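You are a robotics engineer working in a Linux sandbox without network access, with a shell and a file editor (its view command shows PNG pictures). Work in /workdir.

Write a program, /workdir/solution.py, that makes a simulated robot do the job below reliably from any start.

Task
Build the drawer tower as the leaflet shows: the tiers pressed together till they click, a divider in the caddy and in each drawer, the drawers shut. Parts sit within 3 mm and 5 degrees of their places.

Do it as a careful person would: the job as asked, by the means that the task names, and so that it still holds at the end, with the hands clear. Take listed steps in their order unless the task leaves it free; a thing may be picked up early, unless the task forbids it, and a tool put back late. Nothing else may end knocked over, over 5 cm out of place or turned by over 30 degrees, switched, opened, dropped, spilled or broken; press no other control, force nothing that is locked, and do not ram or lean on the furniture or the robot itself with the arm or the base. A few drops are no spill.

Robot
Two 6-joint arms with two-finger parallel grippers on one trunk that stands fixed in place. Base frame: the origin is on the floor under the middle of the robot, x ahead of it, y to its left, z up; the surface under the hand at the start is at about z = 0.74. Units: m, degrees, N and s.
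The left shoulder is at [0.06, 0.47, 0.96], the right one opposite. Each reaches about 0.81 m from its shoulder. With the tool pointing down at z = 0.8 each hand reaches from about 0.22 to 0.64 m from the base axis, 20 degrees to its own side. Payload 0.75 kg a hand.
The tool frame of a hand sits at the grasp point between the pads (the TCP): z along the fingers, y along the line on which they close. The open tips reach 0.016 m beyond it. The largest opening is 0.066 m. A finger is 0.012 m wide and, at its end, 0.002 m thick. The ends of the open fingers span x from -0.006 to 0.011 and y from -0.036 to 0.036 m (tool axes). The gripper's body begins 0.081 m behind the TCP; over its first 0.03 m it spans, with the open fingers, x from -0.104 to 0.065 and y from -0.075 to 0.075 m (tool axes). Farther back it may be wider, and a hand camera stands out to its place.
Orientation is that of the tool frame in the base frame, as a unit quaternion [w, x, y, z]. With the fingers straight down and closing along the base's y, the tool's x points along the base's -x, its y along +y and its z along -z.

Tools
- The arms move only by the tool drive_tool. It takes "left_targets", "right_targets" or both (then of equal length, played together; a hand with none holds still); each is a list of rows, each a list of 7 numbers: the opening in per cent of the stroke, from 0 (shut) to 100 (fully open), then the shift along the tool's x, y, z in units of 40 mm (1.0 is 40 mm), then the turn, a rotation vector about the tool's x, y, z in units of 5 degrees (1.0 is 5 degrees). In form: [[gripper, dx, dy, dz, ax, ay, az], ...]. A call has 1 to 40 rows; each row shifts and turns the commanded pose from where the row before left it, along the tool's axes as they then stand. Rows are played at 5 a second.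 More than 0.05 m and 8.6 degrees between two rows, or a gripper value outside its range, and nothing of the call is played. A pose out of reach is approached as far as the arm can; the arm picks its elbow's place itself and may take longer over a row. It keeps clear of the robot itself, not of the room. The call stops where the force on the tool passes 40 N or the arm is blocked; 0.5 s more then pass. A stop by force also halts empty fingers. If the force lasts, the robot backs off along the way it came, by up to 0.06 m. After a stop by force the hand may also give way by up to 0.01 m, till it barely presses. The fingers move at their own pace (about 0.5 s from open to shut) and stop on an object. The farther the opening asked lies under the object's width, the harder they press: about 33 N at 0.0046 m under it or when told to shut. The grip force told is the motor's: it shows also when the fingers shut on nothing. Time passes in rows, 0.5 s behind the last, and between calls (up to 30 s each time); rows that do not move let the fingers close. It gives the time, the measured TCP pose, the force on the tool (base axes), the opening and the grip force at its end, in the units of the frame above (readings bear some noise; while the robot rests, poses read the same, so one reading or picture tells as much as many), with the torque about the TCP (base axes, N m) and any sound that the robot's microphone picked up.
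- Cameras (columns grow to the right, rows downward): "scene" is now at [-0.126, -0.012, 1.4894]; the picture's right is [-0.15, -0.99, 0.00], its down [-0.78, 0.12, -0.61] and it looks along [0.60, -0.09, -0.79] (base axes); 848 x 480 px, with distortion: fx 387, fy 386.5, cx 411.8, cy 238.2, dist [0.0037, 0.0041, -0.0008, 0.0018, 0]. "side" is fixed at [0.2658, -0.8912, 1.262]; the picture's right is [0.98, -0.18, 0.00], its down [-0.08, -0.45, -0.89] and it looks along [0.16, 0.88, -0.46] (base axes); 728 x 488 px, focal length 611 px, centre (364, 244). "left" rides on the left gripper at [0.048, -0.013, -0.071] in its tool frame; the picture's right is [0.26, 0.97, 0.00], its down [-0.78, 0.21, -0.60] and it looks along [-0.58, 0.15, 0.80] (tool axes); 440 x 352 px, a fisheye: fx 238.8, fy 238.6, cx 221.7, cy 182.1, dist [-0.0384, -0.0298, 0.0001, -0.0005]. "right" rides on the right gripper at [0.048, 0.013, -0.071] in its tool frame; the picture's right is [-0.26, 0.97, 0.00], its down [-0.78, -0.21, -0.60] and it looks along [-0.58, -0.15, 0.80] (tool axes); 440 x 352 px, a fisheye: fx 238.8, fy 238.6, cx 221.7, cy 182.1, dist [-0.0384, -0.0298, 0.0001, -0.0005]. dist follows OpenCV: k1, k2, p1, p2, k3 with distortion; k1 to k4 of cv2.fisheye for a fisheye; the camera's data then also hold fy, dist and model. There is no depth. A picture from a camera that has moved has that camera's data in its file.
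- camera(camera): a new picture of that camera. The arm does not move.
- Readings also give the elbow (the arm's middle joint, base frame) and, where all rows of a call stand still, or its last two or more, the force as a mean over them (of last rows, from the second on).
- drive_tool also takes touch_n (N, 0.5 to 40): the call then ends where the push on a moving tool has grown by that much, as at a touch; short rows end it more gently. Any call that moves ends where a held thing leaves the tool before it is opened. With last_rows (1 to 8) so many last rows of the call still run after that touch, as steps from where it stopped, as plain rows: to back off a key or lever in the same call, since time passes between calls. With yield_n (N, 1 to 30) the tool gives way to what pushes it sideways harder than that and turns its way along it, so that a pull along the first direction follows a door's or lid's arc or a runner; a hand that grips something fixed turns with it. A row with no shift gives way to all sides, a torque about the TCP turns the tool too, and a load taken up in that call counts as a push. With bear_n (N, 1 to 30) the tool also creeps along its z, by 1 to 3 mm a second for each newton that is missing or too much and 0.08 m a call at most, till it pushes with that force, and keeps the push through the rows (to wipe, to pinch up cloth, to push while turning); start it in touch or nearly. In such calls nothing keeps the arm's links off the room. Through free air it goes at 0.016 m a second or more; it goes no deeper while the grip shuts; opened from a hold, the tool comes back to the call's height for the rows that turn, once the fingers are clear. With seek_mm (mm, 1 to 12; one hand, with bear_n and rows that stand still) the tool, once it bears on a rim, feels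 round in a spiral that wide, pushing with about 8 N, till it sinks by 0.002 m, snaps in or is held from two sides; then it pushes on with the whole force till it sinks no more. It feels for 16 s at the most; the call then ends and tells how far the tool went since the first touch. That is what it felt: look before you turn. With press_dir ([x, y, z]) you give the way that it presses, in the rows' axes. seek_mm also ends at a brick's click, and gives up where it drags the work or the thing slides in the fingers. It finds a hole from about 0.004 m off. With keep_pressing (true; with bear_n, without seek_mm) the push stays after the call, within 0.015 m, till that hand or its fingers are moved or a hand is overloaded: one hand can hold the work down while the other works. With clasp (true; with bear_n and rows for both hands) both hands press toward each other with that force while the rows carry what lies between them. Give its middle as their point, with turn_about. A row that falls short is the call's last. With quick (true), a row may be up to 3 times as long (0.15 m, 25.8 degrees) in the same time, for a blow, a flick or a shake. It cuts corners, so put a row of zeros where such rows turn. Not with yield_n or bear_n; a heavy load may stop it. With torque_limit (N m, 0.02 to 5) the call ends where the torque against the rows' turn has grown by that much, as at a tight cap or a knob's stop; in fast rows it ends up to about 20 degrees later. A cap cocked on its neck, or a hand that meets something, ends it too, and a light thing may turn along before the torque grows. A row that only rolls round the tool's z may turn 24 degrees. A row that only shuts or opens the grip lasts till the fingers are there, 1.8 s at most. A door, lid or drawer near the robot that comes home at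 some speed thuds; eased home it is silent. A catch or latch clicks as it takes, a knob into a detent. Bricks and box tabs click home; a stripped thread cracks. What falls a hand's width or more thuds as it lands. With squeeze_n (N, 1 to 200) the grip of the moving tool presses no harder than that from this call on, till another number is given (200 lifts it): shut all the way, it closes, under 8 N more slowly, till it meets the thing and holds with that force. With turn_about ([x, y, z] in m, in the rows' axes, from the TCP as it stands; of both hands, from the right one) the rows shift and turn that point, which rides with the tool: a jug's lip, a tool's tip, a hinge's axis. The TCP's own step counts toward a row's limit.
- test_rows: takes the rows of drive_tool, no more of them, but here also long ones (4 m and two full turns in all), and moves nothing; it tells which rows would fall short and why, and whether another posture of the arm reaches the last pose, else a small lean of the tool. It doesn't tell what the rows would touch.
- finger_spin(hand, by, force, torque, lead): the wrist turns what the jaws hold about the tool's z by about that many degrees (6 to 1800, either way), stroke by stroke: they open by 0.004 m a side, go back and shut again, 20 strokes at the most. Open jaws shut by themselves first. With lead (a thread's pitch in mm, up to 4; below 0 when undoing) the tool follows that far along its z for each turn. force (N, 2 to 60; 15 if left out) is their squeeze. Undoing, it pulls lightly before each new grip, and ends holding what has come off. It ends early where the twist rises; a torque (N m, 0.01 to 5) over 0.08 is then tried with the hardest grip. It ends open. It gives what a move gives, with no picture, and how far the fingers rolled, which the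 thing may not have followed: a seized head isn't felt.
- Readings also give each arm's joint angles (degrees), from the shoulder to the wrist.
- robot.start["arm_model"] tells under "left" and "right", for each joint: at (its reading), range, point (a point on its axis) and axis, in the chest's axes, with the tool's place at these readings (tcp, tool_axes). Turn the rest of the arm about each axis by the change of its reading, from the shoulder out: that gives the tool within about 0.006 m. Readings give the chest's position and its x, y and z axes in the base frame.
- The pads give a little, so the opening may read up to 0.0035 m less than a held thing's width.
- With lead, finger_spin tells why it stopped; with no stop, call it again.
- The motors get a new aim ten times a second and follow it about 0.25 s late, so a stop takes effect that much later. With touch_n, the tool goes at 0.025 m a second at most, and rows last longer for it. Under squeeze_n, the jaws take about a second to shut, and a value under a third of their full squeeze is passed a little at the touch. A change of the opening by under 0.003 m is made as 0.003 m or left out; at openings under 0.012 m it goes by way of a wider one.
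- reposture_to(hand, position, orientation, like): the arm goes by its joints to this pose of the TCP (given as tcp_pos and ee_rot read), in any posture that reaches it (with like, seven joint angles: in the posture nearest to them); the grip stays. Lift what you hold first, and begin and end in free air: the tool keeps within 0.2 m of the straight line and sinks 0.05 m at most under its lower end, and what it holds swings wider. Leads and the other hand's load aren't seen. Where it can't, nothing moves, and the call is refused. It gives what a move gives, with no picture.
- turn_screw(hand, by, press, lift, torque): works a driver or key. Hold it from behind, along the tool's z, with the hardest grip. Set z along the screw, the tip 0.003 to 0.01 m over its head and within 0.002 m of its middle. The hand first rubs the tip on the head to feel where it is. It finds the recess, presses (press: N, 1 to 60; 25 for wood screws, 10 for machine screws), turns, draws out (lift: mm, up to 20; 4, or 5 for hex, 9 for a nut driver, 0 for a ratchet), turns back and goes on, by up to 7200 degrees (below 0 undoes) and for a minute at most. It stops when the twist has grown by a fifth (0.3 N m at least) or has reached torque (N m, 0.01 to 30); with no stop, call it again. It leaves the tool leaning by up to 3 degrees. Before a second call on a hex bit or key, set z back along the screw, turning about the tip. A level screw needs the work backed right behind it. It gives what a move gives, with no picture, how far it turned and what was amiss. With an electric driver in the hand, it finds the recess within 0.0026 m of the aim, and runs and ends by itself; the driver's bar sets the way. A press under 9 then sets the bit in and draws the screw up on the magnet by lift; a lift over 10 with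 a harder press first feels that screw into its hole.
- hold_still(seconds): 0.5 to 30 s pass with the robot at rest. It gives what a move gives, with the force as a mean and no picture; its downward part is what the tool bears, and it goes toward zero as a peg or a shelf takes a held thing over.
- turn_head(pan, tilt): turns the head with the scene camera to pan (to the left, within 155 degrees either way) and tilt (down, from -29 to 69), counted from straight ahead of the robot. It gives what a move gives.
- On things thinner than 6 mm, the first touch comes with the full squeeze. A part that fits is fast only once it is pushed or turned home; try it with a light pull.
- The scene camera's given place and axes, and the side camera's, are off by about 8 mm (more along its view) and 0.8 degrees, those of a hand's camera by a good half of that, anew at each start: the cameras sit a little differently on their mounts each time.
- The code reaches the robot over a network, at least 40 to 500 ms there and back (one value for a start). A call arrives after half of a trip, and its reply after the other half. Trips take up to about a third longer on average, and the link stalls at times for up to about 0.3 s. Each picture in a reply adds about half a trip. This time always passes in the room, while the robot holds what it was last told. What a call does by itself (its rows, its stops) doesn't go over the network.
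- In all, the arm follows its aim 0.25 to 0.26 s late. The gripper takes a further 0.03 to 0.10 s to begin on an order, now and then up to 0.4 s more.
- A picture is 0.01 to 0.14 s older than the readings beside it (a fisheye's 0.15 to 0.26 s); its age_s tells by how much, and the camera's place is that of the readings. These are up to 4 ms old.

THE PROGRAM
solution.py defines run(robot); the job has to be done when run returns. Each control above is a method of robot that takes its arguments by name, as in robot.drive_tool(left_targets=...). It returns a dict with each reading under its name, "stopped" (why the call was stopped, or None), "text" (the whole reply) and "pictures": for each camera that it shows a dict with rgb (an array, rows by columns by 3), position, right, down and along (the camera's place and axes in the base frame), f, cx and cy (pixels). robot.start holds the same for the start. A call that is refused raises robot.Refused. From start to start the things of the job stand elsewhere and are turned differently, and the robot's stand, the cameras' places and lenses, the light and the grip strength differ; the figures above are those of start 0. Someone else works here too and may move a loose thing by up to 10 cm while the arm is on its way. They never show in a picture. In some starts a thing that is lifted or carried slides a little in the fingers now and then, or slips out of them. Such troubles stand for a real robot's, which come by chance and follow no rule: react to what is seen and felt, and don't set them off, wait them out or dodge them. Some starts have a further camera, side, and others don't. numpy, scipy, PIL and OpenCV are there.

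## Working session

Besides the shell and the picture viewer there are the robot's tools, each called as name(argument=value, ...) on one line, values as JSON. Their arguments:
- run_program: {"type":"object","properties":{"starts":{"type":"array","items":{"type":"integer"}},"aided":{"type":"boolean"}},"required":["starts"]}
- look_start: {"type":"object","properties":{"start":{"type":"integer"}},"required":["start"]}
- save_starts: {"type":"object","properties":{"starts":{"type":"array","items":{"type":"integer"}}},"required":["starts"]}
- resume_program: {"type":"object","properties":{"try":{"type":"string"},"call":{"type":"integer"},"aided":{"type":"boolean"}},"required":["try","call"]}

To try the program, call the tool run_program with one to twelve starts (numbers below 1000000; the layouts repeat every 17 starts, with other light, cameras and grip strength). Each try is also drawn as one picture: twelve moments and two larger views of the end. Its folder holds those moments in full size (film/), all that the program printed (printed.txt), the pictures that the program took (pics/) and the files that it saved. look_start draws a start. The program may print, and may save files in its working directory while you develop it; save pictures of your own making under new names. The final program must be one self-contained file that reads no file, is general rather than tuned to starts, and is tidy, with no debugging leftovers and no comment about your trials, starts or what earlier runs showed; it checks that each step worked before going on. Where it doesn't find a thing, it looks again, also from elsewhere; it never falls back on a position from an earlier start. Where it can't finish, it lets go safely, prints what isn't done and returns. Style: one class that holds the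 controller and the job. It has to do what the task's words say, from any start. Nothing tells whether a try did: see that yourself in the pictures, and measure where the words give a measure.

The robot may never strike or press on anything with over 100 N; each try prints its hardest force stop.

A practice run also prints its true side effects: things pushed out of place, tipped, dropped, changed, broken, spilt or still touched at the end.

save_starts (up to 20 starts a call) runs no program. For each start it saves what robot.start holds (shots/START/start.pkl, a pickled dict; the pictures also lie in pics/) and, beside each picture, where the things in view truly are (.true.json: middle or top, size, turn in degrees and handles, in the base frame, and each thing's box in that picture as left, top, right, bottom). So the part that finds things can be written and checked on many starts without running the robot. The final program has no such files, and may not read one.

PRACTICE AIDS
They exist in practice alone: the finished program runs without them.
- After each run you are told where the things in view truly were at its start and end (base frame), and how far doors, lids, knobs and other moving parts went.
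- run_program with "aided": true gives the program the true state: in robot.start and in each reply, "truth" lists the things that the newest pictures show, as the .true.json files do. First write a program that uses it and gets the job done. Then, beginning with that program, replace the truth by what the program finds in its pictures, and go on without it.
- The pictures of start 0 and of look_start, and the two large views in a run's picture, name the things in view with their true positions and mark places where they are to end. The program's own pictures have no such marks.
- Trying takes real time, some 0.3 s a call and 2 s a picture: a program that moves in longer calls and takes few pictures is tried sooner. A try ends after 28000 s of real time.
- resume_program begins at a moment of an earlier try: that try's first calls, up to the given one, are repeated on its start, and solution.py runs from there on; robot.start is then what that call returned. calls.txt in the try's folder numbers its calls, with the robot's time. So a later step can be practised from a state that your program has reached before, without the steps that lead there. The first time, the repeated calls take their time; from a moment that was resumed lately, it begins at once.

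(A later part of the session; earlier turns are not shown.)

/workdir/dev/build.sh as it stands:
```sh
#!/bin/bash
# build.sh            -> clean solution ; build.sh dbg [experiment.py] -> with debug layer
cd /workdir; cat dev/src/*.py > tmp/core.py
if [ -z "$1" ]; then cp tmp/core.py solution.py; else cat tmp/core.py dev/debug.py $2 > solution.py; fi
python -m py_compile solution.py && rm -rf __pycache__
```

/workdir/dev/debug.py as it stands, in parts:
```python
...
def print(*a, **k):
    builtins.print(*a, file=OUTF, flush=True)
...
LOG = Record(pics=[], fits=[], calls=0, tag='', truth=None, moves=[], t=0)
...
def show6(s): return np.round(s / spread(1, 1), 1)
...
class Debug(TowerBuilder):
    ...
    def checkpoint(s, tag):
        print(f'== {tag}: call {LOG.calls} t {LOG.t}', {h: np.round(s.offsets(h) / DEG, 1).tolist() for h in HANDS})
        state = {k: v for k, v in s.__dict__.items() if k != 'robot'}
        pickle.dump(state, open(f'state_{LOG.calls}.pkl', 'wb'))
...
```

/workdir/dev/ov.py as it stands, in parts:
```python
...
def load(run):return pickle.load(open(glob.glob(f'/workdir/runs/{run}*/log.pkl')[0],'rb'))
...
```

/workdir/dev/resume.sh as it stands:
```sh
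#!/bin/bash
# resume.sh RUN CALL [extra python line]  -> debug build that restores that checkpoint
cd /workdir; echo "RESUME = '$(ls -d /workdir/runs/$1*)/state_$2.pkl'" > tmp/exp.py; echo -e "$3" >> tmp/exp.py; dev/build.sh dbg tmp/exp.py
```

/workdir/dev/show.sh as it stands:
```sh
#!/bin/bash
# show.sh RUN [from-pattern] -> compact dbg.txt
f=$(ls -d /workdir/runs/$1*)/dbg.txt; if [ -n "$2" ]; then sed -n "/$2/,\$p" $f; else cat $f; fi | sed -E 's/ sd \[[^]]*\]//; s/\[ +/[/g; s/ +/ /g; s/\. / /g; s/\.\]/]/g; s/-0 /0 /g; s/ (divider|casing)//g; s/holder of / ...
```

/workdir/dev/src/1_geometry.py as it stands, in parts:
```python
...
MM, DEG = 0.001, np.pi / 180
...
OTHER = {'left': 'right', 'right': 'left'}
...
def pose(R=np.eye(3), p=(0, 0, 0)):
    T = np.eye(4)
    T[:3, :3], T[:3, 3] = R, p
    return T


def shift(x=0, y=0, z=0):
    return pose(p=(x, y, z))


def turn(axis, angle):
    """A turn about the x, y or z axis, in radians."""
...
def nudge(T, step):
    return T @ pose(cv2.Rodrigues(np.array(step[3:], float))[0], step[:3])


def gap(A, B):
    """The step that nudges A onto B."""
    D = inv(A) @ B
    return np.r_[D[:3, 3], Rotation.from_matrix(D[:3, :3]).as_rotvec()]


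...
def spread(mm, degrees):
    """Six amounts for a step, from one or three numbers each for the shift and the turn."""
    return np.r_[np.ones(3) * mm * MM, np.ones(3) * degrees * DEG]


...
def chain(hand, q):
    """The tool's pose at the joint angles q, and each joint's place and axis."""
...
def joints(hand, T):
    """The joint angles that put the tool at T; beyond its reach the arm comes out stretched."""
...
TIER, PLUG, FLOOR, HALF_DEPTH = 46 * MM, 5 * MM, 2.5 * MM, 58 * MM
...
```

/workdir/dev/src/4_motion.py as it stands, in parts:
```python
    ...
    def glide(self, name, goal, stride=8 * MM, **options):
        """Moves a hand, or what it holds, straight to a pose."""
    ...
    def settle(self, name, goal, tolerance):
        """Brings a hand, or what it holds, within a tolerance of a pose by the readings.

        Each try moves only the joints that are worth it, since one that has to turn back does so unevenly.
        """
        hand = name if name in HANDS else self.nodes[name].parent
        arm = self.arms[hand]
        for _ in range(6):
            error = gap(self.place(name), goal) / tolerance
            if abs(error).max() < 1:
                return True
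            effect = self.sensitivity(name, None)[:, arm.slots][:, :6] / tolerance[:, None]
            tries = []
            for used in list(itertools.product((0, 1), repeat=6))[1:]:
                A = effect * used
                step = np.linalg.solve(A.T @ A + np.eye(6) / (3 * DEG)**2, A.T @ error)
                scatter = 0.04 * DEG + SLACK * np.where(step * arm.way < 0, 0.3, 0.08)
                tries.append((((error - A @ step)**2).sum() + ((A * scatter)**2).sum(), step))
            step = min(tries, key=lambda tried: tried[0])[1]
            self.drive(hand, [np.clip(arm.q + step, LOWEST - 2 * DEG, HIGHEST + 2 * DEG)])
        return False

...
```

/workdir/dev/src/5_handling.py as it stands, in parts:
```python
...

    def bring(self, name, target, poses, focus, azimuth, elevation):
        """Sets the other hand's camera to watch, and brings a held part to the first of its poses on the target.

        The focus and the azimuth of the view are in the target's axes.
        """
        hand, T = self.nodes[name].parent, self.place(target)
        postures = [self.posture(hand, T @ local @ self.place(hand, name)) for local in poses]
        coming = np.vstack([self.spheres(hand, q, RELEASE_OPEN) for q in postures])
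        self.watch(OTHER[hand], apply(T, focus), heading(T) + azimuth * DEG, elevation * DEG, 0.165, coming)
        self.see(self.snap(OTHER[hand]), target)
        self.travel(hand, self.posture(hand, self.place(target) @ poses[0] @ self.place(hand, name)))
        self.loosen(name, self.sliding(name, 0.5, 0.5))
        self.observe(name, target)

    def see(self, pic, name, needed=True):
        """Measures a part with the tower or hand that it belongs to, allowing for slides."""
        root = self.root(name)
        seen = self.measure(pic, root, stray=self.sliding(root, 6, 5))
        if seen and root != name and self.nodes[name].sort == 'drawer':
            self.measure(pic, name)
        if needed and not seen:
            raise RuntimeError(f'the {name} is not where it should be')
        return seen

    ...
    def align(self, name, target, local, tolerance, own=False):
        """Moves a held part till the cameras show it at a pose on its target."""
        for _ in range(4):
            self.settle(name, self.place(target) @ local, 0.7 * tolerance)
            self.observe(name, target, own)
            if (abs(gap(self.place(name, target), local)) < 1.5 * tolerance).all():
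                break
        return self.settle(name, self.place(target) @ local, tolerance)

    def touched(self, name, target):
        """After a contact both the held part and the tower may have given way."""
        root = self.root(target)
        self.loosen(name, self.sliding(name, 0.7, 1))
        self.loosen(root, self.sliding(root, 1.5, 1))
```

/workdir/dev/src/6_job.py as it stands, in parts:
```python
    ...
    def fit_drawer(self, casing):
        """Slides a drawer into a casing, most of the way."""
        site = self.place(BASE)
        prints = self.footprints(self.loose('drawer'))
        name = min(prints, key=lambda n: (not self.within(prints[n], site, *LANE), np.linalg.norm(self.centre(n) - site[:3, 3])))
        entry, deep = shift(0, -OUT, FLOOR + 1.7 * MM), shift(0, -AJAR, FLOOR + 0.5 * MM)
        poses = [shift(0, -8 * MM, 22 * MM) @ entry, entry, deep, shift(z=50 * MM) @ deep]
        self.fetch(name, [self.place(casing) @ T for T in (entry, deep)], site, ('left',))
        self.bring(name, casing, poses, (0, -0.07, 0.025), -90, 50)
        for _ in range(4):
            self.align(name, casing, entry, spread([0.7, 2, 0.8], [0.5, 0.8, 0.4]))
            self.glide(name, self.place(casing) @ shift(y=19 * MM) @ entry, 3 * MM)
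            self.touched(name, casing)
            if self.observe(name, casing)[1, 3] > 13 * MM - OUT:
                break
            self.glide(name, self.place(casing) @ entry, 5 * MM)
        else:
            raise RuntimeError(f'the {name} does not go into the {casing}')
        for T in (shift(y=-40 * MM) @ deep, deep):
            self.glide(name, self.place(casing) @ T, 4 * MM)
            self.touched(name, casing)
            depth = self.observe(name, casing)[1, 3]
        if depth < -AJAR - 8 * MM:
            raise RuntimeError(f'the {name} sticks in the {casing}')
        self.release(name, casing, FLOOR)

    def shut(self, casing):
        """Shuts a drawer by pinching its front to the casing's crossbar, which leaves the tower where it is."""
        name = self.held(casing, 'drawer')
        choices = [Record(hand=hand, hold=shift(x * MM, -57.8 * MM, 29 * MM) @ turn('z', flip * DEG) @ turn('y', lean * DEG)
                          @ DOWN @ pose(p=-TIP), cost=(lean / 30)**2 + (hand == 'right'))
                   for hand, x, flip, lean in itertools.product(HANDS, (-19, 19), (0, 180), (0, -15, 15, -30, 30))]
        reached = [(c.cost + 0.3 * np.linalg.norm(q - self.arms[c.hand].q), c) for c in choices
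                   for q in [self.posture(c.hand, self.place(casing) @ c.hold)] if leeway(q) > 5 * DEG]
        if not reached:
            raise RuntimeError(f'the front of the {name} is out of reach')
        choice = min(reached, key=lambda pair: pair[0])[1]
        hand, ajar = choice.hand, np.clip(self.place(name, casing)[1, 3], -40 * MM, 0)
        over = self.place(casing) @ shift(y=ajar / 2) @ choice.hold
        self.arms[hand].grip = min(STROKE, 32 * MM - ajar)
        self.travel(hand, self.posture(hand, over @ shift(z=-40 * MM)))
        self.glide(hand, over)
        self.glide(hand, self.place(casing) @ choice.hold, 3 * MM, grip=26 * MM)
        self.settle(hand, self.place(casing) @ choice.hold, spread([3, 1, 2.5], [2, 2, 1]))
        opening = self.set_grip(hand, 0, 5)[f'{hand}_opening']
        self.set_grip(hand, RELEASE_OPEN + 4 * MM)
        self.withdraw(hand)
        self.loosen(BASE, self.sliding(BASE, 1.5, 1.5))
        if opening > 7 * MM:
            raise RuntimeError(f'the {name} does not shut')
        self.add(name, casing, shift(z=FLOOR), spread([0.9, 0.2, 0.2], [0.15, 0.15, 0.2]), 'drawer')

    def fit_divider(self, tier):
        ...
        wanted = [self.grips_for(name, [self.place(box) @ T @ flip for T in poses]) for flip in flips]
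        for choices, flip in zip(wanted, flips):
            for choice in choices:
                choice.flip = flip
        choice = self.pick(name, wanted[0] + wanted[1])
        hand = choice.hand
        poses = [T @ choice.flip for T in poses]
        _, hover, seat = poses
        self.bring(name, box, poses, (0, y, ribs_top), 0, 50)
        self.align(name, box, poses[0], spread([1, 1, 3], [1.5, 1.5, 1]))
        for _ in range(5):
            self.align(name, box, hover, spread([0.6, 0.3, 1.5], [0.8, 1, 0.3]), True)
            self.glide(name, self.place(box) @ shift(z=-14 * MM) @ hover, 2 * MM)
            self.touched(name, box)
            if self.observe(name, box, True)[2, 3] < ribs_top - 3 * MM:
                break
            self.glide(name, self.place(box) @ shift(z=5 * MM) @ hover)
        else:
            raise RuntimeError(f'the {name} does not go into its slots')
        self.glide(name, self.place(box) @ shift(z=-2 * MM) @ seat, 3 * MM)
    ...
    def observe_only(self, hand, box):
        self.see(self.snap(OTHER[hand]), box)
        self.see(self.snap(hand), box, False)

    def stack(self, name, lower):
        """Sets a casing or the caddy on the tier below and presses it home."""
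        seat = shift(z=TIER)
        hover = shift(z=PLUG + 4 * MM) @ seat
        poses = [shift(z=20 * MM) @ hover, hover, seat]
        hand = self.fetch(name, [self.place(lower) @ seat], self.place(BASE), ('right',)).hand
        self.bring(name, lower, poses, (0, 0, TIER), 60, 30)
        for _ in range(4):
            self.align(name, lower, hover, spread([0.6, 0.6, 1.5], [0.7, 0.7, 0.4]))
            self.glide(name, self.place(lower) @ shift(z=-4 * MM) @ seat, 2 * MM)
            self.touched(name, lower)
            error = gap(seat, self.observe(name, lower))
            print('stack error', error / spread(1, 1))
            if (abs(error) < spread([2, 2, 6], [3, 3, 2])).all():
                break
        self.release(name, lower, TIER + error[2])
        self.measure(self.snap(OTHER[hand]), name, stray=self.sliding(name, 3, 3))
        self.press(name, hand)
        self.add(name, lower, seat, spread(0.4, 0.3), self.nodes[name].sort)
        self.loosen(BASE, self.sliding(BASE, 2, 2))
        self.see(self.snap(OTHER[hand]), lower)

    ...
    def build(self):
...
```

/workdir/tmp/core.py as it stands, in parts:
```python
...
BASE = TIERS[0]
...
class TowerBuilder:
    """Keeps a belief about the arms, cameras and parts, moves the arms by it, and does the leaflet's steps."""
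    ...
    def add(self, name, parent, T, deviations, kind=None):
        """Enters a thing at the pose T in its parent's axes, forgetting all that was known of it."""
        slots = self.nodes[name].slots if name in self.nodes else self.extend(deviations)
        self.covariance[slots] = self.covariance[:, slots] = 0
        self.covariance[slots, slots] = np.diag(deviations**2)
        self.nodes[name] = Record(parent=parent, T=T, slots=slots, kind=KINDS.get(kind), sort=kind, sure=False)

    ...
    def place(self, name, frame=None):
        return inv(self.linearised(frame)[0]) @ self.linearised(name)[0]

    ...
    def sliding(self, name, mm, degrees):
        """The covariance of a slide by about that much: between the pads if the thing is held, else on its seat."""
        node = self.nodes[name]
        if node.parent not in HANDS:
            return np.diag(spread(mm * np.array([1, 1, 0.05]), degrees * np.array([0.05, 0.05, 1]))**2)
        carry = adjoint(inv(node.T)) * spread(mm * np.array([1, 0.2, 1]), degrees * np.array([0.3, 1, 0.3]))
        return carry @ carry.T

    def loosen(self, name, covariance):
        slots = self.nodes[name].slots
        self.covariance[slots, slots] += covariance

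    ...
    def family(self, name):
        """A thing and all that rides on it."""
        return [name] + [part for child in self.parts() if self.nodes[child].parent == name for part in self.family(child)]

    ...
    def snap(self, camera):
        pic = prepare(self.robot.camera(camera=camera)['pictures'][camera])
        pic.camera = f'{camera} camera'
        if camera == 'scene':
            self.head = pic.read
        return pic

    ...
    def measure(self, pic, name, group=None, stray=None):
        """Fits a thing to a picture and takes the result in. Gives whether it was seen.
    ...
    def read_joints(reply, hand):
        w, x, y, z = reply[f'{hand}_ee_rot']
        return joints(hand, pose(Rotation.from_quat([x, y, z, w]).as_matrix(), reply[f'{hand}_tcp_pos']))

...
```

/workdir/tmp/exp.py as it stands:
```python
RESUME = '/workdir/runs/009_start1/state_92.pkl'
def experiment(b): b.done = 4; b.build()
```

View /workdir/tmp/ov.png

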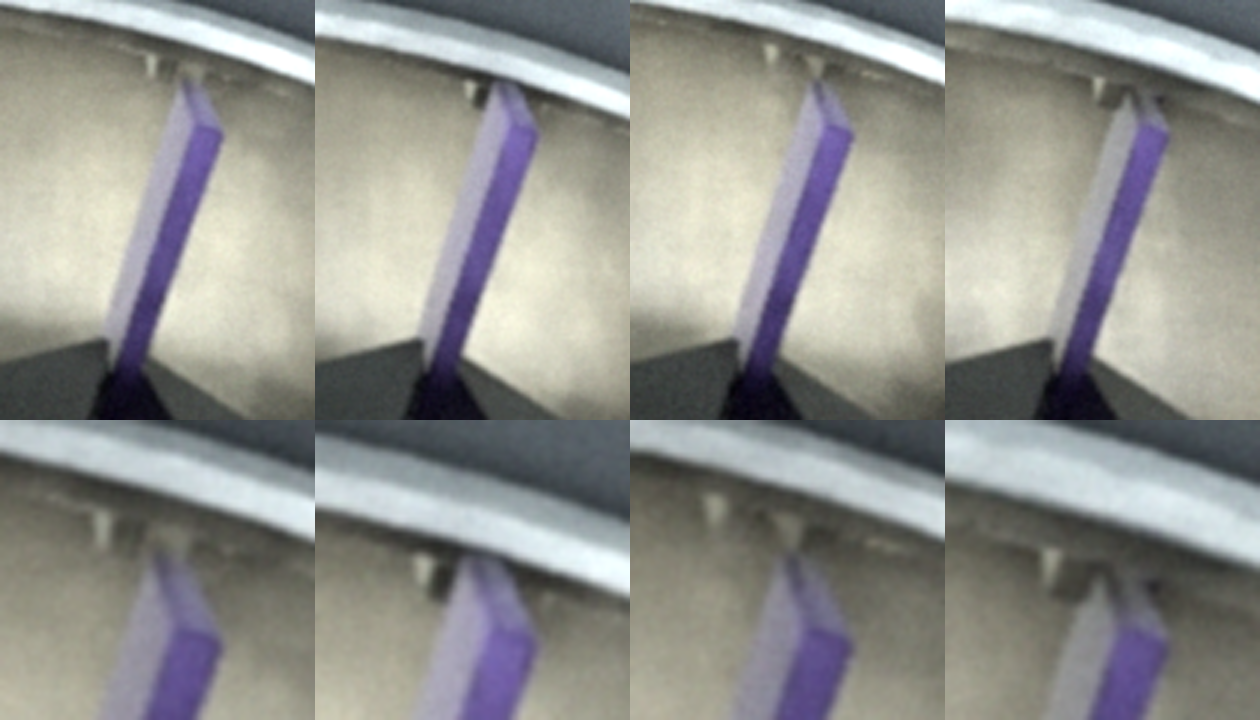

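```bash
cd /workdir; python - <<'EOF'
import sys;sys.path.insert(0,'/workdir/dev')
from ov import *
np.set_printoptions(precision=2,suppress=True,linewidth=200)
L=load('010');prev=None
st=pickle.load(open('runs/009_start1/state_92.pkl','rb'));aim=chain('left',st['arms']['left'].aim)[0]
for c,n,k,r in L['moves']:
    if 'left_targets' not in k:continue
    q=TowerBuilder.read_joints(r,'left');Tq=chain('left',q)[0]
    if prev is not None:
        T=chain('left',prev)[0]
        for row in k['left_targets']:T=nudge(T,np.array(row[1:])*spread(40,5))
        if 105<=c<=166:print(c,len(k['left_targets']),'cmd',(joints('left',T)-prev)/DEG,'got',(q-prev)/DEG,np.round(r['left_force']),(q/DEG).round() if c%20==5 else '')
    prev=q
EOF
```

```text
105 24 cmd [ -25.     -1.45    3.32   16.96   -1.59 -128.08] got [ -24.7    -3.08    2.8    18.36   -1.13 -128.59] [-2.  3.  3.] [-60.  47.  57.  10.  70. -60.]
107 1 cmd [ 0.   -0.    0.   -1.42 -0.75 -0.7 ] got [-0.    0.2  -0.23 -1.23 -0.18 -0.34] [-6. 11.  2.] 
108 1 cmd [ 0.    0.    0.    1.11 -0.41 -0.33] got [ 0.01  0.07 -0.01  0.6  -0.24 -0.19] [-8. 14.  2.] 
109 1 cmd [-0.05 -0.    0.   -0.   -0.18 -0.24] got [-0.02  0.14 -0.25  0.26 -0.44 -0.93] [0. 1. 2.] 
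110 1 cmd [ 0.   -0.    0.   -1.01  1.16  1.25] got [-0.06 -0.11  0.23 -0.69  0.65  1.23] [-2.  3.  2.] 
111 1 cmd [ 0.    0.   -0.    1.14 -1.02 -1.08] got [ 0.02  0.02 -0.03  0.85 -0.49 -0.85] [-4.  8.  2.] 
112 1 cmd [ 0.    0.    0.   -1.06  0.82  0.81] got [-0.05  0.01  0.11 -0.89  0.04  0.56] [ 2. -5.  2.] 
114 1 cmd [-0.    0.    0.    1.51 -1.   -0.88] got [ 0.01  0.04 -0.05  1.08 -0.3  -0.11] [-4.  7.  0.] 
115 1 cmd [-0.   -0.    0.   -0.9   0.01 -0.23] got [-0.03  0.02 -0.01 -0.5  -0.18 -0.58] [-4.  7.  2.] 
116 1 cmd [0.   0.   0.   0.99 0.86 0.84] got [-0.01 -0.06  0.09  0.73  0.55  0.62] [-1.  2. -0.] 
117 1 cmd [ 0.   -0.    0.   -1.03 -1.06 -0.85] got [ 0.03  0.02 -0.01 -0.56 -1.03 -0.93] [ 2. -2.  2.] 
118 1 cmd [ 0.    0.   -0.    0.    1.29  1.21] got [-0.02 -0.04  0.08 -0.16  0.96  1.15] [ 2. -2.  1.] 
119 1 cmd [ 0.    0.   -1.31  0.92  0.22 -0.94] got [-0.03  0.05 -1.08  0.63  0.49 -0.78] [-8. 13. -1.] 
121 1 cmd [-0.    0.3   0.   -0.96  0.    1.01] got [ 0.03 -0.02 -0.08 -0.6   0.05  0.91] [-6. 11.  1.] 
122 1 cmd [-0.    0.31  0.    0.85  0.1  -0.83] got [ 0.04  0.36  0.    0.5  -0.02 -0.71] [-8. 14.  1.] 
123 1 cmd [ 0.   -0.    0.   -1.06  0.1   0.94] got [-0.    0.17 -0.17 -0.57  0.24  0.53] [-4. 10.  1.] 
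124 1 cmd [ 0.    2.49  0.01  0.92 -2.19 -0.88] got [ 0.    2.51 -0.17  0.34 -1.5  -0.3 ] [-7. 14.  2.] 
125 1 cmd [ 0.   -0.    0.   -0.    0.   -0.03] got [ 0.    0.01  0.01  0.   -0.03 -0.  ] [-7. 14.  2.] [-60.  50.  56.  10.  68. -61.]
126 1 cmd [ 0.    0.    0.    0.   -0.   -0.03] got [0. 0. 0. 0. 0. 0.] [-7. 14.  2.] 
127 1 cmd [ 0.    0.    0.    0.   -0.   -0.03] got [ 0.01  0.01  0.07  0.06 -0.24 -0.04] [-7. 13.  3.] 
128 1 cmd [-0.    0.17  0.01  0.   -0.   -0.  ] got [-0.03  0.01  0.04  0.05 -0.45 -0.09] [-3.  4.  3.] 
129 1 cmd [ 0.    0.    0.    0.01  1.25 -0.  ] got [ 0.01  0.29 -0.2  -0.06  1.5   0.04] [-8. 15.  1.] 
132 1 cmd [ 0.    0.    0.   -1.56  0.35 -0.26] got [-0.01 -0.03  0.27 -1.06 -0.16 -0.4 ] [-2.  5.  2.] 
133 1 cmd [-0.    0.    0.    0.89  0.14  0.  ] got [-0.04  0.01 -0.05  0.45  0.34 -0.15] [-2.  4.  2.] 
134 1 cmd [ 0.    0.   -0.14  0.    0.    0.71] got [-0.01  0.04 -0.07  0.01  0.05  1.03] [ 2. -4.  2.] 
135 1 cmd [ 0.    0.   -0.13 -0.    0.   -1.38] got [-0.06 -0.09 -0.22  0.36  0.26 -1.39] [-8. 15.  1.] 
136 1 cmd [ 0.    0.    0.   -1.03  0.01  1.06] got [ 0.05  0.19 -0.37 -0.89  0.08  0.46] [ 0. -0.  2.] 
137 1 cmd [ 0.    0.   -0.    1.08  0.21  0.24] got [-0.04 -0.06  0.07  0.41 -0.03  0.64] [-0. -1.  2.] 
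140 1 cmd [ 0.    0.    0.   -1.1   0.38 -0.91] got [ 0.02 -0.01  0.   -0.84  0.5  -0.49] [-3.  5.  0.] 
141 1 cmd [ 0.   -0.    0.    0.9  -0.01  0.73] got [ 0.01  0.07 -0.02  0.76  0.05  0.24] [-3.  6.  2.] 
142 1 cmd [ 0.    0.   -0.15 -1.13  0.   -0.01] got [-0.02  0.05 -0.12 -0.65  0.16 -0.04] [-1.  4.  2.] 
143 1 cmd [ 0.    0.24 -0.32  0.92  0.    0.01] got [-0.01  0.01 -0.1   0.15 -0.15  0.29] [-9. 15.  2.] 
144 1 cmd [-0.    0.    0.    0.16 -0.   -0.83] got [-0.    0.04 -0.01  0.4  -0.04 -0.71] [-5.  8.  2.] 
145 1 cmd [-0.   -0.    0.   -0.87  0.01  0.94] got [ 0.01 -0.06  0.02 -0.5   0.13  0.41] [-8. 16.  0.] [-60.  51.  55.   9.  70. -61.]
148 1 cmd [-0.   -0.    0.    1.65  0.19  0.02] got [ 0.02  0.13 -0.2   1.56  0.13  0.02] [0. 0. 2.] 
149 1 cmd [ 0.   -0.    0.   -1.28  0.23 -0.02] got [-0.02 -0.04  0.17 -1.13 -0.18  0.07] [ 2. -5.  2.] 
150 1 cmd [ 0.    0.   -0.    1.2   0.23  0.01] got [ 0.01  0.08 -0.27  0.59  0.75  0.37] [-2.  4.  1.] 
151 1 cmd [ 0.    0.   -0.2  -0.    0.   -0.95] got [-0.06  0.03 -0.04  0.57 -0.18 -1.16] [-9. 14.  1.] 
152 1 cmd [ 0.    0.   -0.   -1.18  0.    1.2 ] got [ 0.04 -0.13  0.22 -1.38 -0.14  1.36] [-7. 10.  0.] 
153 1 cmd [ 0.    0.   -0.    1.34 -0.01 -1.12] got [ 0.01  0.06 -0.1   1.22  0.04 -1.39] [-5.  9.  1.] 
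156 1 cmd [ 0.    0.   -0.   -1.24  0.    1.11] got [-0.01  0.15  0.17 -0.71 -0.17  0.96] [-2.  5. -1.] 
157 1 cmd [ 0.9   0.   -0.62 -1.48  0.44  0.69] got [ 0.75 -0.24 -0.59 -1.67  0.42  0.65] [-8. 14.  0.] 
158 1 cmd [-0.    0.2   0.   -0.11  0.    0.27] got [ 0.04  0.08 -0.15 -0.18  0.    0.33] [-6.  7.  2.] 
159 1 cmd [ 0.   -0.    0.   -0.    0.26  0.  ] got [-0.03  0.13 -0.03 -0.15  0.34  0.49] [-5.  8.  2.] 
160 1 cmd [ 0.    0.    0.    0.   -0.   -0.97] got [-0.01  0.05 -0.09  0.03  0.09 -0.81] [-8. 14.  1.] 
161 1 cmd [0.   0.   0.   0.   0.   0.92] got [ 0.01  0.2  -0.49 -0.06  0.67  0.55] [-9. 15.  1.] 
162 8 cmd [-0.48 -3.16  6.73  1.61 -7.72 -1.86] got [-0.19 -1.58  6.78  1.71 -8.02 -1.8 ] [ 11. -19.  -5.] 
165 8 cmd [-0.52  4.69 -2.25  0.28 -0.44 -0.62] got [-0.46  2.37 -1.46  0.3  -0.77 -0.83] [-8. 14.  5.] [-60.  52.  59.  10.  63. -62.]
```

```bash
cd /workdir; python - <<'EOF'
p='dev/src/4_motion.py';s=open(p).read()
s=s.replace('''        Each try moves only the joints that are worth it, since one that has to turn back does so unevenly.''','''        The last tries move only the joints that are worth it, since one that has to turn back does so unevenly.''')
s=s.replace('''            for used in list(itertools.product((0, 1), repeat=6))[1:]:''','''            for used in list(itertools.product((1, 0), repeat=6))[:1 if abs(error).max() > 3 else -1]:''')
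s=s.replace("        for _ in range(6):\n            error = gap(self.place(name), goal)","        for _ in range(5):\n            error = gap(self.place(name), goal)")
open(p,'w').write(s)
p='dev/src/5_handling.py';s=open(p).read()
a=s.index("    def see(self");b=s.index("    def touched")
s=s[:a]+'''    def see(self, pic, name):
        """Measures a part with the tower or hand that it belongs to, allowing for slides. Gives whether it was seen."""
        root = self.root(name)
        inner = self.family(name) if root != name and self.nodes[name].sort == 'drawer' else []
        seen = self.measure(pic, root, [part for part in self.family(root) if part not in inner], self.sliding(root, 6, 5))
        if seen and inner:
            self.measure(pic, name)
        return seen

    def observe(self, name, target, own=False):
        """Measures a held part and its target together. Gives the part's pose in the target's axes."""
        hand, seen = self.nodes[name].parent, set()
        for camera in (OTHER[hand], hand)[:1 + own]:
            pic = self.snap(camera)
            self.loosen(name, self.sliding(name, 0.15, 0.15))
            seen |= {part for part in (target, name) if self.see(pic, part)}
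        for part in {name, target} - seen:
            raise RuntimeError(f'the {part} is not where it should be')
        return self.place(name, target)

    def align(self, name, target, local, tolerance, own=False):
        """Moves a held part till the cameras show it at a pose on its target."""
        for _ in range(3):
            self.settle(name, self.place(target) @ local, tolerance)
            self.observe(name, target, own)
            if (abs(gap(self.place(name, target), local)) < 2 * tolerance).all():
                break
        return self.settle(name, self.place(target) @ local, tolerance)

'''+s[b:]
s=s.replace("        self.see(self.snap(OTHER[hand]), target)\n","        if not self.see(self.snap(OTHER[hand]), target):\n            raise RuntimeError(f'the {target} is not where it was')\n")
s=s.replace("def bring(self, name, target, poses, focus, azimuth, elevation):","def bring(self, name, target, poses, focus, azimuth, elevation, own=False):").replace("        self.observe(name, target)\n\n    def see","        self.observe(name, target, own)\n\n    def see")
open(p,'w').write(s)
p='dev/src/6_job.py';s=open(p).read()
s=s.replace("self.add(name, casing, shift(z=FLOOR), spread([0.9, 0.2, 0.2], [0.15, 0.15, 0.2]), 'drawer')","self.add(name, casing, shift(0, -1 * MM, FLOOR), spread([0.9, 1, 0.2], [0.15, 0.15, 0.5]), 'drawer')")
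s=s.replace("spread([0.7, 2, 0.8], [0.5, 0.8, 0.4])","spread([0.7, 2, 0.9], [0.7, 0.8, 0.5])")
s=s.replace("self.bring(name, box, poses, (0, y, ribs_top), 0, 50)\n        self.align(name, box, poses[0], spread([1, 1, 3], [1.5, 1.5, 1]))","self.bring(name, box, poses, (0, y, ribs_top), -90 if hand == 'left' else 90, 50, True)\n        self.settle(name, self.place(box) @ poses[0], spread([1.5, 1.5, 3], 1.5))")
s=s.replace("spread([0.6, 0.3, 1.5], [0.8, 1, 0.3])","spread([0.8, 0.5, 1.5], [1, 1, 0.5])")
s=s.replace("self.see(self.snap(hand), box, False)","self.see(self.snap(hand), box)")
s=s.replace("spread([0.6, 0.6, 1.5], [0.7, 0.7, 0.4])","spread([0.7, 0.7, 1.5], [0.8, 0.8, 0.5])")
open(p,'w').write(s)
EOF
cat > tmp/x1.py <<'EOF'
def true_of(word):
    th = LOG.truth['things'] if isinstance(LOG.truth, dict) else LOG.truth
    return [(t['centre'], t['yaw'], t['tilt']) for t in th if word in t['name'] and abs(t['centre'][0] - .375) < .03 and abs(t['centre'][1]) < .04]
def experiment(b):
    box = 'drawer 1'; b.add(box, BASE, shift(0, -1 * MM, FLOOR), spread([0.9, 1, 0.2], [0.15, 0.15, 0.5]), 'drawer')
    old = b.align
    def align(name, target, hover, tol, own):
        for dy, da in ((0, 0), (1.5, 0), (-1.5, 0), (2.5, 0), (-2.5, 0), (0, 2.5)):
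            h = shift(y=dy * MM) @ hover @ turn('z', da * DEG)
            old(name, target, h, tol, own)
            print('>>> try', dy, da, 'err', show6(gap(hover, b.place(name, box))), 'drawer', show6(gap(pose(), b.place(box, BASE))))
            b.glide(name, b.place(box) @ shift(z=-14 * MM) @ h, 2 * MM); b.touched(name, box); b.loosen(box, b.sliding(box, 1, .3))
            print('>>> got', show6(gap(hover, b.observe(name, box, True))), 'drawer', show6(gap(pose(), b.place(box, BASE))), true_of('purple'), true_of('drawer'), true_of('white'))
            b.glide(name, b.place(box) @ shift(z=3 * MM) @ h); b.touched(name, box)
        raise KeyError
    b.align = align; b.done = 4; b.build()
EOF
dev/resume.sh 009 92 "$(cat tmp/x1.py)"
```

```text
(no output)
```

resume_program(try="009_start1", call=92, aided=true)

```text
start 1: the program crashed; ended at 173 s after 0 calls; force stops 0; side effects: none; picture: runs/011_start1/film.png
truly, at the start (base frame, m): small cream drawer middle [0.367, 0.158, 0.773], turned 152.0 degrees; low purple divider middle [0.518, 0.12, 0.767], turned -100.0 degrees; small cream drawer middle [0.428, 0.347, 0.773], turned 65.0 degrees; low purple divider middle [0.565, 0.111, 0.767], turned -100.0 degrees; small cream drawer middle [0.593, 0.277, 0.773], turned 61.0 degrees; low purple divider middle [0.612, 0.103, 0.767], turned -100.0 degrees; tall yellow divider middle [0.512, -0.194, 0.776], turned -100.0 degrees; pink casing middle [0.318, -0.393, 0.776], turned -155.0 degrees; teal casing middle [0.338, -0.044, 0.778], turned -107.0 degrees; white brush caddy middle [0.513, -0.393, 0.786], turned 35.0 degrees; grey work board middle [0.451, -0.026, 0.752], turned -100.0 degrees; white casing middle [0.495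, -0.034, 0.778], turned -100.0 degrees
truly, at the end (base frame, m): small cream drawer middle [0.377, 0.007, 0.781], turned 180.0 degrees; low purple divider middle [0.518, 0.12, 0.767], turned -100.0 degrees; small cream drawer middle [0.428, 0.347, 0.773], turned 65.0 degrees; low purple divider middle [0.565, 0.111, 0.767], turned -100.0 degrees; small cream drawer middle [0.593, 0.277, 0.773], turned 61.0 degrees; low purple divider middle [0.612, 0.103, 0.767], turned -100.0 degrees; tall yellow divider middle [0.512, -0.194, 0.776], turned -100.0 degrees; pink casing middle [0.318, -0.393, 0.776], turned -155.0 degrees; teal casing middle [0.34, -0.14, 0.779], turned -91.0 degrees; white brush caddy middle [0.513, -0.393, 0.786], turned 35.0 degrees; white casing middle [0.376, -0.006, 0.778], turned 180.0 degrees; grey work board middle [0.451, -0.026, 0.752], turned -100.0 degrees; drawer tower leaflet middle [0.846, -0.028, 0.873], turned -109.0 degrees
AttributeError: Can't get local object 'experiment.<locals>.align'
Traceback (most recent call last):
  File "solution.py", line 1490, in run
    b.checkpoint('end'); print('cpu', time.process_time() - t, 'pics', len(LOG.pics))
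    ~~~~~~~~~~~~^^^^^^^
  File "solution.py", line 1470, in checkpoint
    pickle.dump(state, open(f'state_{LOG.calls}.pkl', 'wb'))
    ~~~~~~~~~~~^^^^^^^^^^^^^^^^^^^^^^^^^^^^^^^^^^^^^^^^^^^^^
AttributeError: Can't get local object 'experiment.<locals>.align'
```

```bash
cd /workdir; W=230 dev/show.sh 011 | grep '>>>\|NO\|!!\|Error'; dev/show.sh 011 | head -22
```

```text
AttributeError: Can't get local object 'experiment.<locals>.align'
== fit_divider ['white']: call 92 t 0 {'left': [0.9, 0.2, -0.5, -0.8, 2.1, -1.1], 'right': [0.5, -0.3, 0.0, -0.3, -0.7, -1.5]}
b.done = 4; b.build()
 ~~~~~~~^^
 File "solution.py", line 1411, in build
 self.attempt(*steps[self.done])
 ~~~~~~~~~~~~^^^^^^^^^^^^^^^^^^^
 File "solution.py", line 1397, in attempt
 return step(*arguments)
 File "solution.py", line 1476, in method
 if name in STEPS: s.checkpoint(f'{name} {[x for x in a if isinstance(x, str)]}')
 ~~~~~~~~~~~~^^^^^^^^^^^^^^^^^^^^^^^^^^^^^^^^^^^^^^^^^^^^^^^^^^
 File "solution.py", line 1470, in checkpoint
 pickle.dump(state, open(f'state_{LOG.calls}.pkl', 'wb'))
 ~~~~~~~~~~~^^^^^^^^^^^^^^^^^^^^^^^^^^^^^^^^^^^^^^^^^^^^^
AttributeError: Can't get local object 'experiment.<locals>.align'

== end: call 92 t 0 {'left': [0.9, 0.2, -0.5, -0.8, 2.1, -1.1], 'right': [0.5, -0.3, 0.0, -0.3, -0.7, -1.5]}
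```

```bash
cd /workdir; sed -i "s/if k != 'robot'}/if k != 'robot' and not callable(v)}/" dev/debug.py; dev/resume.sh 009 92 "$(cat tmp/x1.py)"
```

```text
(no output)
```

resume_program(try="009_start1", call=92, aided=true)

```text
start 1: the program ran to its end; ended at 368 s after 159 calls; force stops 0; side effects: tower divider0 is still touched; picture: runs/012_start1/film.png
truly, at the start (base frame, m): small cream drawer middle [0.367, 0.158, 0.773], turned 152.0 degrees; low purple divider middle [0.518, 0.12, 0.767], turned -100.0 degrees; small cream drawer middle [0.428, 0.347, 0.773], turned 65.0 degrees; low purple divider middle [0.565, 0.111, 0.767], turned -100.0 degrees; small cream drawer middle [0.593, 0.277, 0.773], turned 61.0 degrees; low purple divider middle [0.612, 0.103, 0.767], turned -100.0 degrees; tall yellow divider middle [0.512, -0.194, 0.776], turned -100.0 degrees; pink casing middle [0.318, -0.393, 0.776], turned -155.0 degrees; teal casing middle [0.338, -0.044, 0.778], turned -107.0 degrees; white brush caddy middle [0.513, -0.393, 0.786], turned 35.0 degrees; grey work board middle [0.451, -0.026, 0.752], turned -100.0 degrees; white casing middle [0.495, -0.034, 0.778], turned -100.0 degrees
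truly, at the end (base frame, m): small cream drawer middle [0.332, 0.027, 0.781], turned -179.0 degrees; low purple divider middle [0.333, 0.014, 0.811], turned 3.0 degrees; small cream drawer middle [0.428, 0.347, 0.773], turned 65.0 degrees; low purple divider middle [0.565, 0.111, 0.767], turned -100.0 degrees; small cream drawer middle [0.593, 0.277, 0.773], turned 61.0 degrees; low purple divider middle [0.612, 0.103, 0.767], turned -100.0 degrees; tall yellow divider middle [0.512, -0.194, 0.776], turned -100.0 degrees; pink casing middle [0.318, -0.393, 0.776], turned -155.0 degrees; teal casing middle [0.34, -0.14, 0.779], turned -91.0 degrees; white brush caddy middle [0.513, -0.393, 0.786], turned 35.0 degrees; white casing middle [0.332, 0.006, 0.778], turned -180.0 degrees; grey work board middle [0.451, -0.026, 0.752], turned -100.0 degrees
KeyError
```

```bash
cd /workdir; W=230 dev/show.sh 012 | grep '>>>\|NO\|!!\|Error'; dev/show.sh 012 | head -22
```

```text
 c96 p1 f2 left H-purple 2: NO 0.41/76 0.40/79 step [0 0 0 0 0 0] TRUE err [0.6 5.2 0.1] yaw 0.9 tilt 0.2/0
 c120 p8 f26 right drawer 1: NO 0.39/14 step [0 0 0 0 0 0] TRUE err [0.5 0.4 -1.5] yaw 0.4 tilt 0.1/0
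 c127 p10 f34 right drawer 1: NO 0.37/14 step [0 0 0 0 0 0] TRUE err [-0.2 2.2 -1.4] yaw 0.8 tilt 0.5/0
 c133 p12 f42 right drawer 1: NO 0.25/12 step [0 0 0 0 0 0] TRUE err [-0.4 2.8 -1.1] yaw 0.6 tilt 0.2/0
>>> try 0 0 err [0.4 0.6 0 0.3 0.1 -0.3] drawer [1.4 -0.6 2.1 0.1 -0.1 -0.2]
 c141 p14 f50 right drawer 1: NO 0.38/8 step [0 0 0 0 0 0] TRUE err [-0.7 0.2 -1 ] yaw 0.6 tilt 0.4/0
>>> got [-1.6 0.8 -12.4 0 1.1 -0.1] drawer [1.8 -0.9 1.9 0.2 -0.1 -0.4] [([0.374, -0.004, 0.797], 0.0, 1)] [([0.374, 0.009, 0.781], -180.0, 0)] [([0.375, -0.006, 0.778], -180.0, 0)]
 c149 p16 f57 right drawer 1: NO 0.35/14 step [0 0 0 0 0 0] TRUE err [-1.5 0.9 -1.2] yaw 0.2 tilt 0.3/0
 c156 p18 f65 right drawer 1: NO 0.37/14 step [0 0 0 0 0 0] TRUE err [-0.9 0.5 -1.4] yaw 0.4 tilt 0.0/0
>>> try 1.5 0 err [-0.3 1 -0.1 0 -0.5 0.4] drawer [1.9 -1 1.8 0.2 -0.1 -0.3]
>>> got [-5 1.2 -13.4 -0.3 -0.2 -0.1] drawer [6 -1 1.7 0.2 0 0 ] [([0.371, -0.004, 0.795], 0.0, 1)] [([0.372, 0.009, 0.781], 180.0, 0)] [([0.372, -0.006, 0.778], -180.0, 0)]
 c168 p22 f81 right drawer 1: NO 0.26/4 step [0 0 0 0 0 0] TRUE err [-6 -1.7 -1.8] yaw 0.5 tilt 0.3/0
 c175 p24 f89 right drawer 1: NO 0.36/5 step [0 0 0 0 0 0] TRUE err [-6.6 -1.1 -1.2] yaw 0.5 tilt 0.1/0
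 c182 p26 f97 right drawer 1: NO 0.38/7 step [0 0 0 0 0 0] TRUE err [-7.3 -1.5 -1.7] yaw 0.8 tilt 0.4/0
>>> try -1.5 0 err [2.3 -3 -2.2 -0.4 0 -0.6] drawer [7.2 -2.4 1.2 0.4 0.1 -0.1]
>>> got [-4.8 -0.2 -10.4 0.1 -11.5 -1.7] drawer [7.2 -1.2 1.1 0.4 0.2 0.4] [([0.359, 0.001, 0.802], -2.0, 11)] [([0.359, 0.012, 0.781], 179.0, 0)] [([0.359, -0.003, 0.778], 179.0, 0)]
>>> try 2.5 0 err [-0.8 2.7 0.4 0.5 -0.1 0.2] drawer [5.8 -4.6 1.2 0.3 0.2 0.3]
>>> got [0.7 4.1 -6.4 0.2 -11.4 -0.1] drawer [4.5 -5.6 1.1 0.3 0.3 -0.1] [] [] []
 c218 p38 f145 right drawer 1: NO 0.39/9 step [0 0 0 0 0 0] TRUE err [-3.9 0.8 -1.2] yaw 0.0 tilt 0.8/0
 c219 p39 f149 left drawer 1: NO 0.36/125 step [0 0 0 0 0 0] TRUE err [-4 0.8 -1 ] yaw 0.1 tilt 0.8/0
 c222 p40 f152 right drawer 1: NO 0.40/8 step [0 0 0 0 0 0] TRUE err [-4 1 -1] yaw -0.0 tilt 0.8/0
 c223 p41 f156 left drawer 1: NO 0.40/118 step [0 0 0 0 0 0] TRUE err [-3.9 1 -1 ] yaw -0.0 tilt 0.8/0
>>> try -2.5 0 err [0.3 -2.4 1.5 -0.1 -0.2 0 ] drawer [4.4 -5.6 1.1 0.2 0.3 -0.1]
 c227 p42 f160 right drawer 1: NO 0.29/8 step [0 0 0 0 0 0] TRUE err [-3.4 -0.9 -1 ] yaw 0.2 tilt 0.8/0
 c228 p43 f163 left drawer 1: NO 0.31/124 step [0 0 0 0 0 0] TRUE err [-3.4 -0.9 -1 ] yaw 0.2 tilt 0.8/0
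>>> got [-2.3 -2.1 -16.3 -0.3 -1.4 -0.1] drawer [4.4 -5.6 1.1 0.2 0.3 -0.1] [] [] []
 c235 p44 f167 right drawer 1: NO 0.26/7 step [0 0 0 0 0 0] TRUE err [-3.8 -2.3 -1 ] yaw 0.3 tilt 0.8/0
 c246 p48 f182 right drawer 1: NO 0.34/18 step [0 0 0 0 0 0] TRUE err [-1.3 2.1 -0.8] yaw 1.2 tilt 1.0/0
>>> try 0 2.5 err [0.4 0.4 -0.1 0.3 0.2 2.3] drawer [1.3 -10.5 1.9 0.2 0.4 0.1]
 c249 p50 f190 right drawer 1: NO 0.38/10 step [0 0 0 0 0 0] TRUE err [-1.7 4.3 -0.5] yaw 0.1 tilt 0.9/0
>>> got [2.1 -0.7 -13.4 -0.2 -0.4 0.1] drawer [-2.4 -8.1 1.8 0.2 0.4 0.6] [] [] []
 raise KeyError
KeyError
== fit_divider ['white']: call 92 t 0 {'left': [0.9, 0.2, -0.5, -0.8, 2.1, -1.1], 'right': [0.5, -0.3, 0.0, -0.3, -0.7, -1.5]}
- c92 pick ['purple 2']
 c94 p0 f0 left H-purple 2: ok 0.58/46 0.58/46 step [0.9 -0.3 0.4 -0.1 -0.3 -0.2] TRUE err [0.6 5.2 0.1] yaw 0.9 tilt 0.2/0
 c96 p1 f2 left H-purple 2: NO 0.41/76 0.40/79 step [0 0 0 0 0 0] TRUE err [0.6 5.2 0.1] yaw 0.9 tilt 0.2/0
the purple 2 is not where it was
 c99 p2 f4 scene white: ok 0.63/58 0.64/57 step [0 1.6 0.9 0 -0.1 -0.2] 
 c99 p2 f6 scene teal: ok 0.71/46 step [0.3 -1 0.7 0 0 0 ] TRUE err [0.1 -0.1 -0.9] yaw 0.7 tilt 0.1/0
 c99 p2 f7 scene caddy: ok 0.76/51 step [0.2 0.6 0.3 0.4 -0.2 0.1] TRUE err [2.1 2.1 0.1] yaw 0.1 tilt 0.2/0
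 c99 p2 f8 scene pink: ok 0.72/54 step [-0.1 -1.1 0.9 0.2 0.4 0.3] TRUE err [3.4 0.6 -0.5] yaw 1.0 tilt 9.3/10
 c99 p2 f9 scene drawer 2: ok 0.66/54 step [0.2 0.1 0.1 0.2 0 -0.2] TRUE err [-4.7 6.6 -0.8] yaw 0.8 tilt 0.2/0
 c99 p2 f10 scene drawer 3: ok 0.64/47 0.64/47 step [0.2 0.2 -0.1 0.1 0 -0.1] TRUE err [-3 7.5 -0.2] yaw 1.1 tilt 0.0/0
== fit_divider ['white']: call 99 t 196.8 {'left': [0.9, 0.3, -0.7, -0.9, 2.2, -1.2], 'right': [0.4, -0.3, 0.3, -0.4, -1.1, -1.7]}
- c99 pick ['purple 2']
 c101 p3 f12 left H-purple 2: ok 0.59/50 0.59/50 step [0.2 -0.2 -0.4 0 -0.3 0.1] TRUE err [0.5 4.3 0.1] yaw 0.9 tilt 0.2/0
 c103 p4 f14 left H-purple 2: ok 0.43/74 0.44/75 step [0.9 0.2 0.5 0.1 -0.2 -0.3] TRUE err [0.8 4.2 0.1] yaw 0.8 tilt 0.2/0
 c110 p5 f16 right white: ok 0.78/54 step [-0.3 2.2 -1.2 0 0 0.5] TRUE err [0.8 2.8 -0.1] yaw -0.0 tilt 0.2/0
 c110 p5 f17 right drawer 1: ok 0.51/16 step [3.8 0.6 -0.3 0 0.1 0.2] TRUE err [-3.8 1.1 -1.1] yaw 0.2 tilt 0.3/0
 c112 p6 f18 right white: ok 0.78/59 step [-0.2 -0.1 -0.4 -0.1 0 0 ] TRUE err [0.8 2.8 -0.1] yaw 0.1 tilt 0.3/0
 c112 p6 f19 right drawer 1: ok 0.53/13 step [0.6 0 -0.2 0 0 -0.2] TRUE err [-4.3 1.1 -1.2] yaw 0.0 tilt 0.3/0
 c112 p6 f20 right purple 2: ok 0.65/28 step [-0.7 0.3 1.4 0.2 1.5 0.2] TRUE err [0.2 1.4 0.3] yaw 0.9 tilt 1.8/1
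 c113 p7 f21 left white: ok 0.84/102 step [1.7 0.4 0.4 0.2 -0.5 0.4] TRUE err [0.8 2.8 -0.1] yaw 0.2 tilt 0.3/0
 c113 p7 f22 left drawer 1: ok 0.53/83 step [-3.5 -0.5 -0.1 0.1 0.2 0.1] TRUE err [-1.5 1.5 -1.5] yaw 0.4 tilt 0.1/0
```

```bash
cd /workdir; python dev/ov.py 012 16 17 17r 21 22 22r
```

```text
(no output)
```

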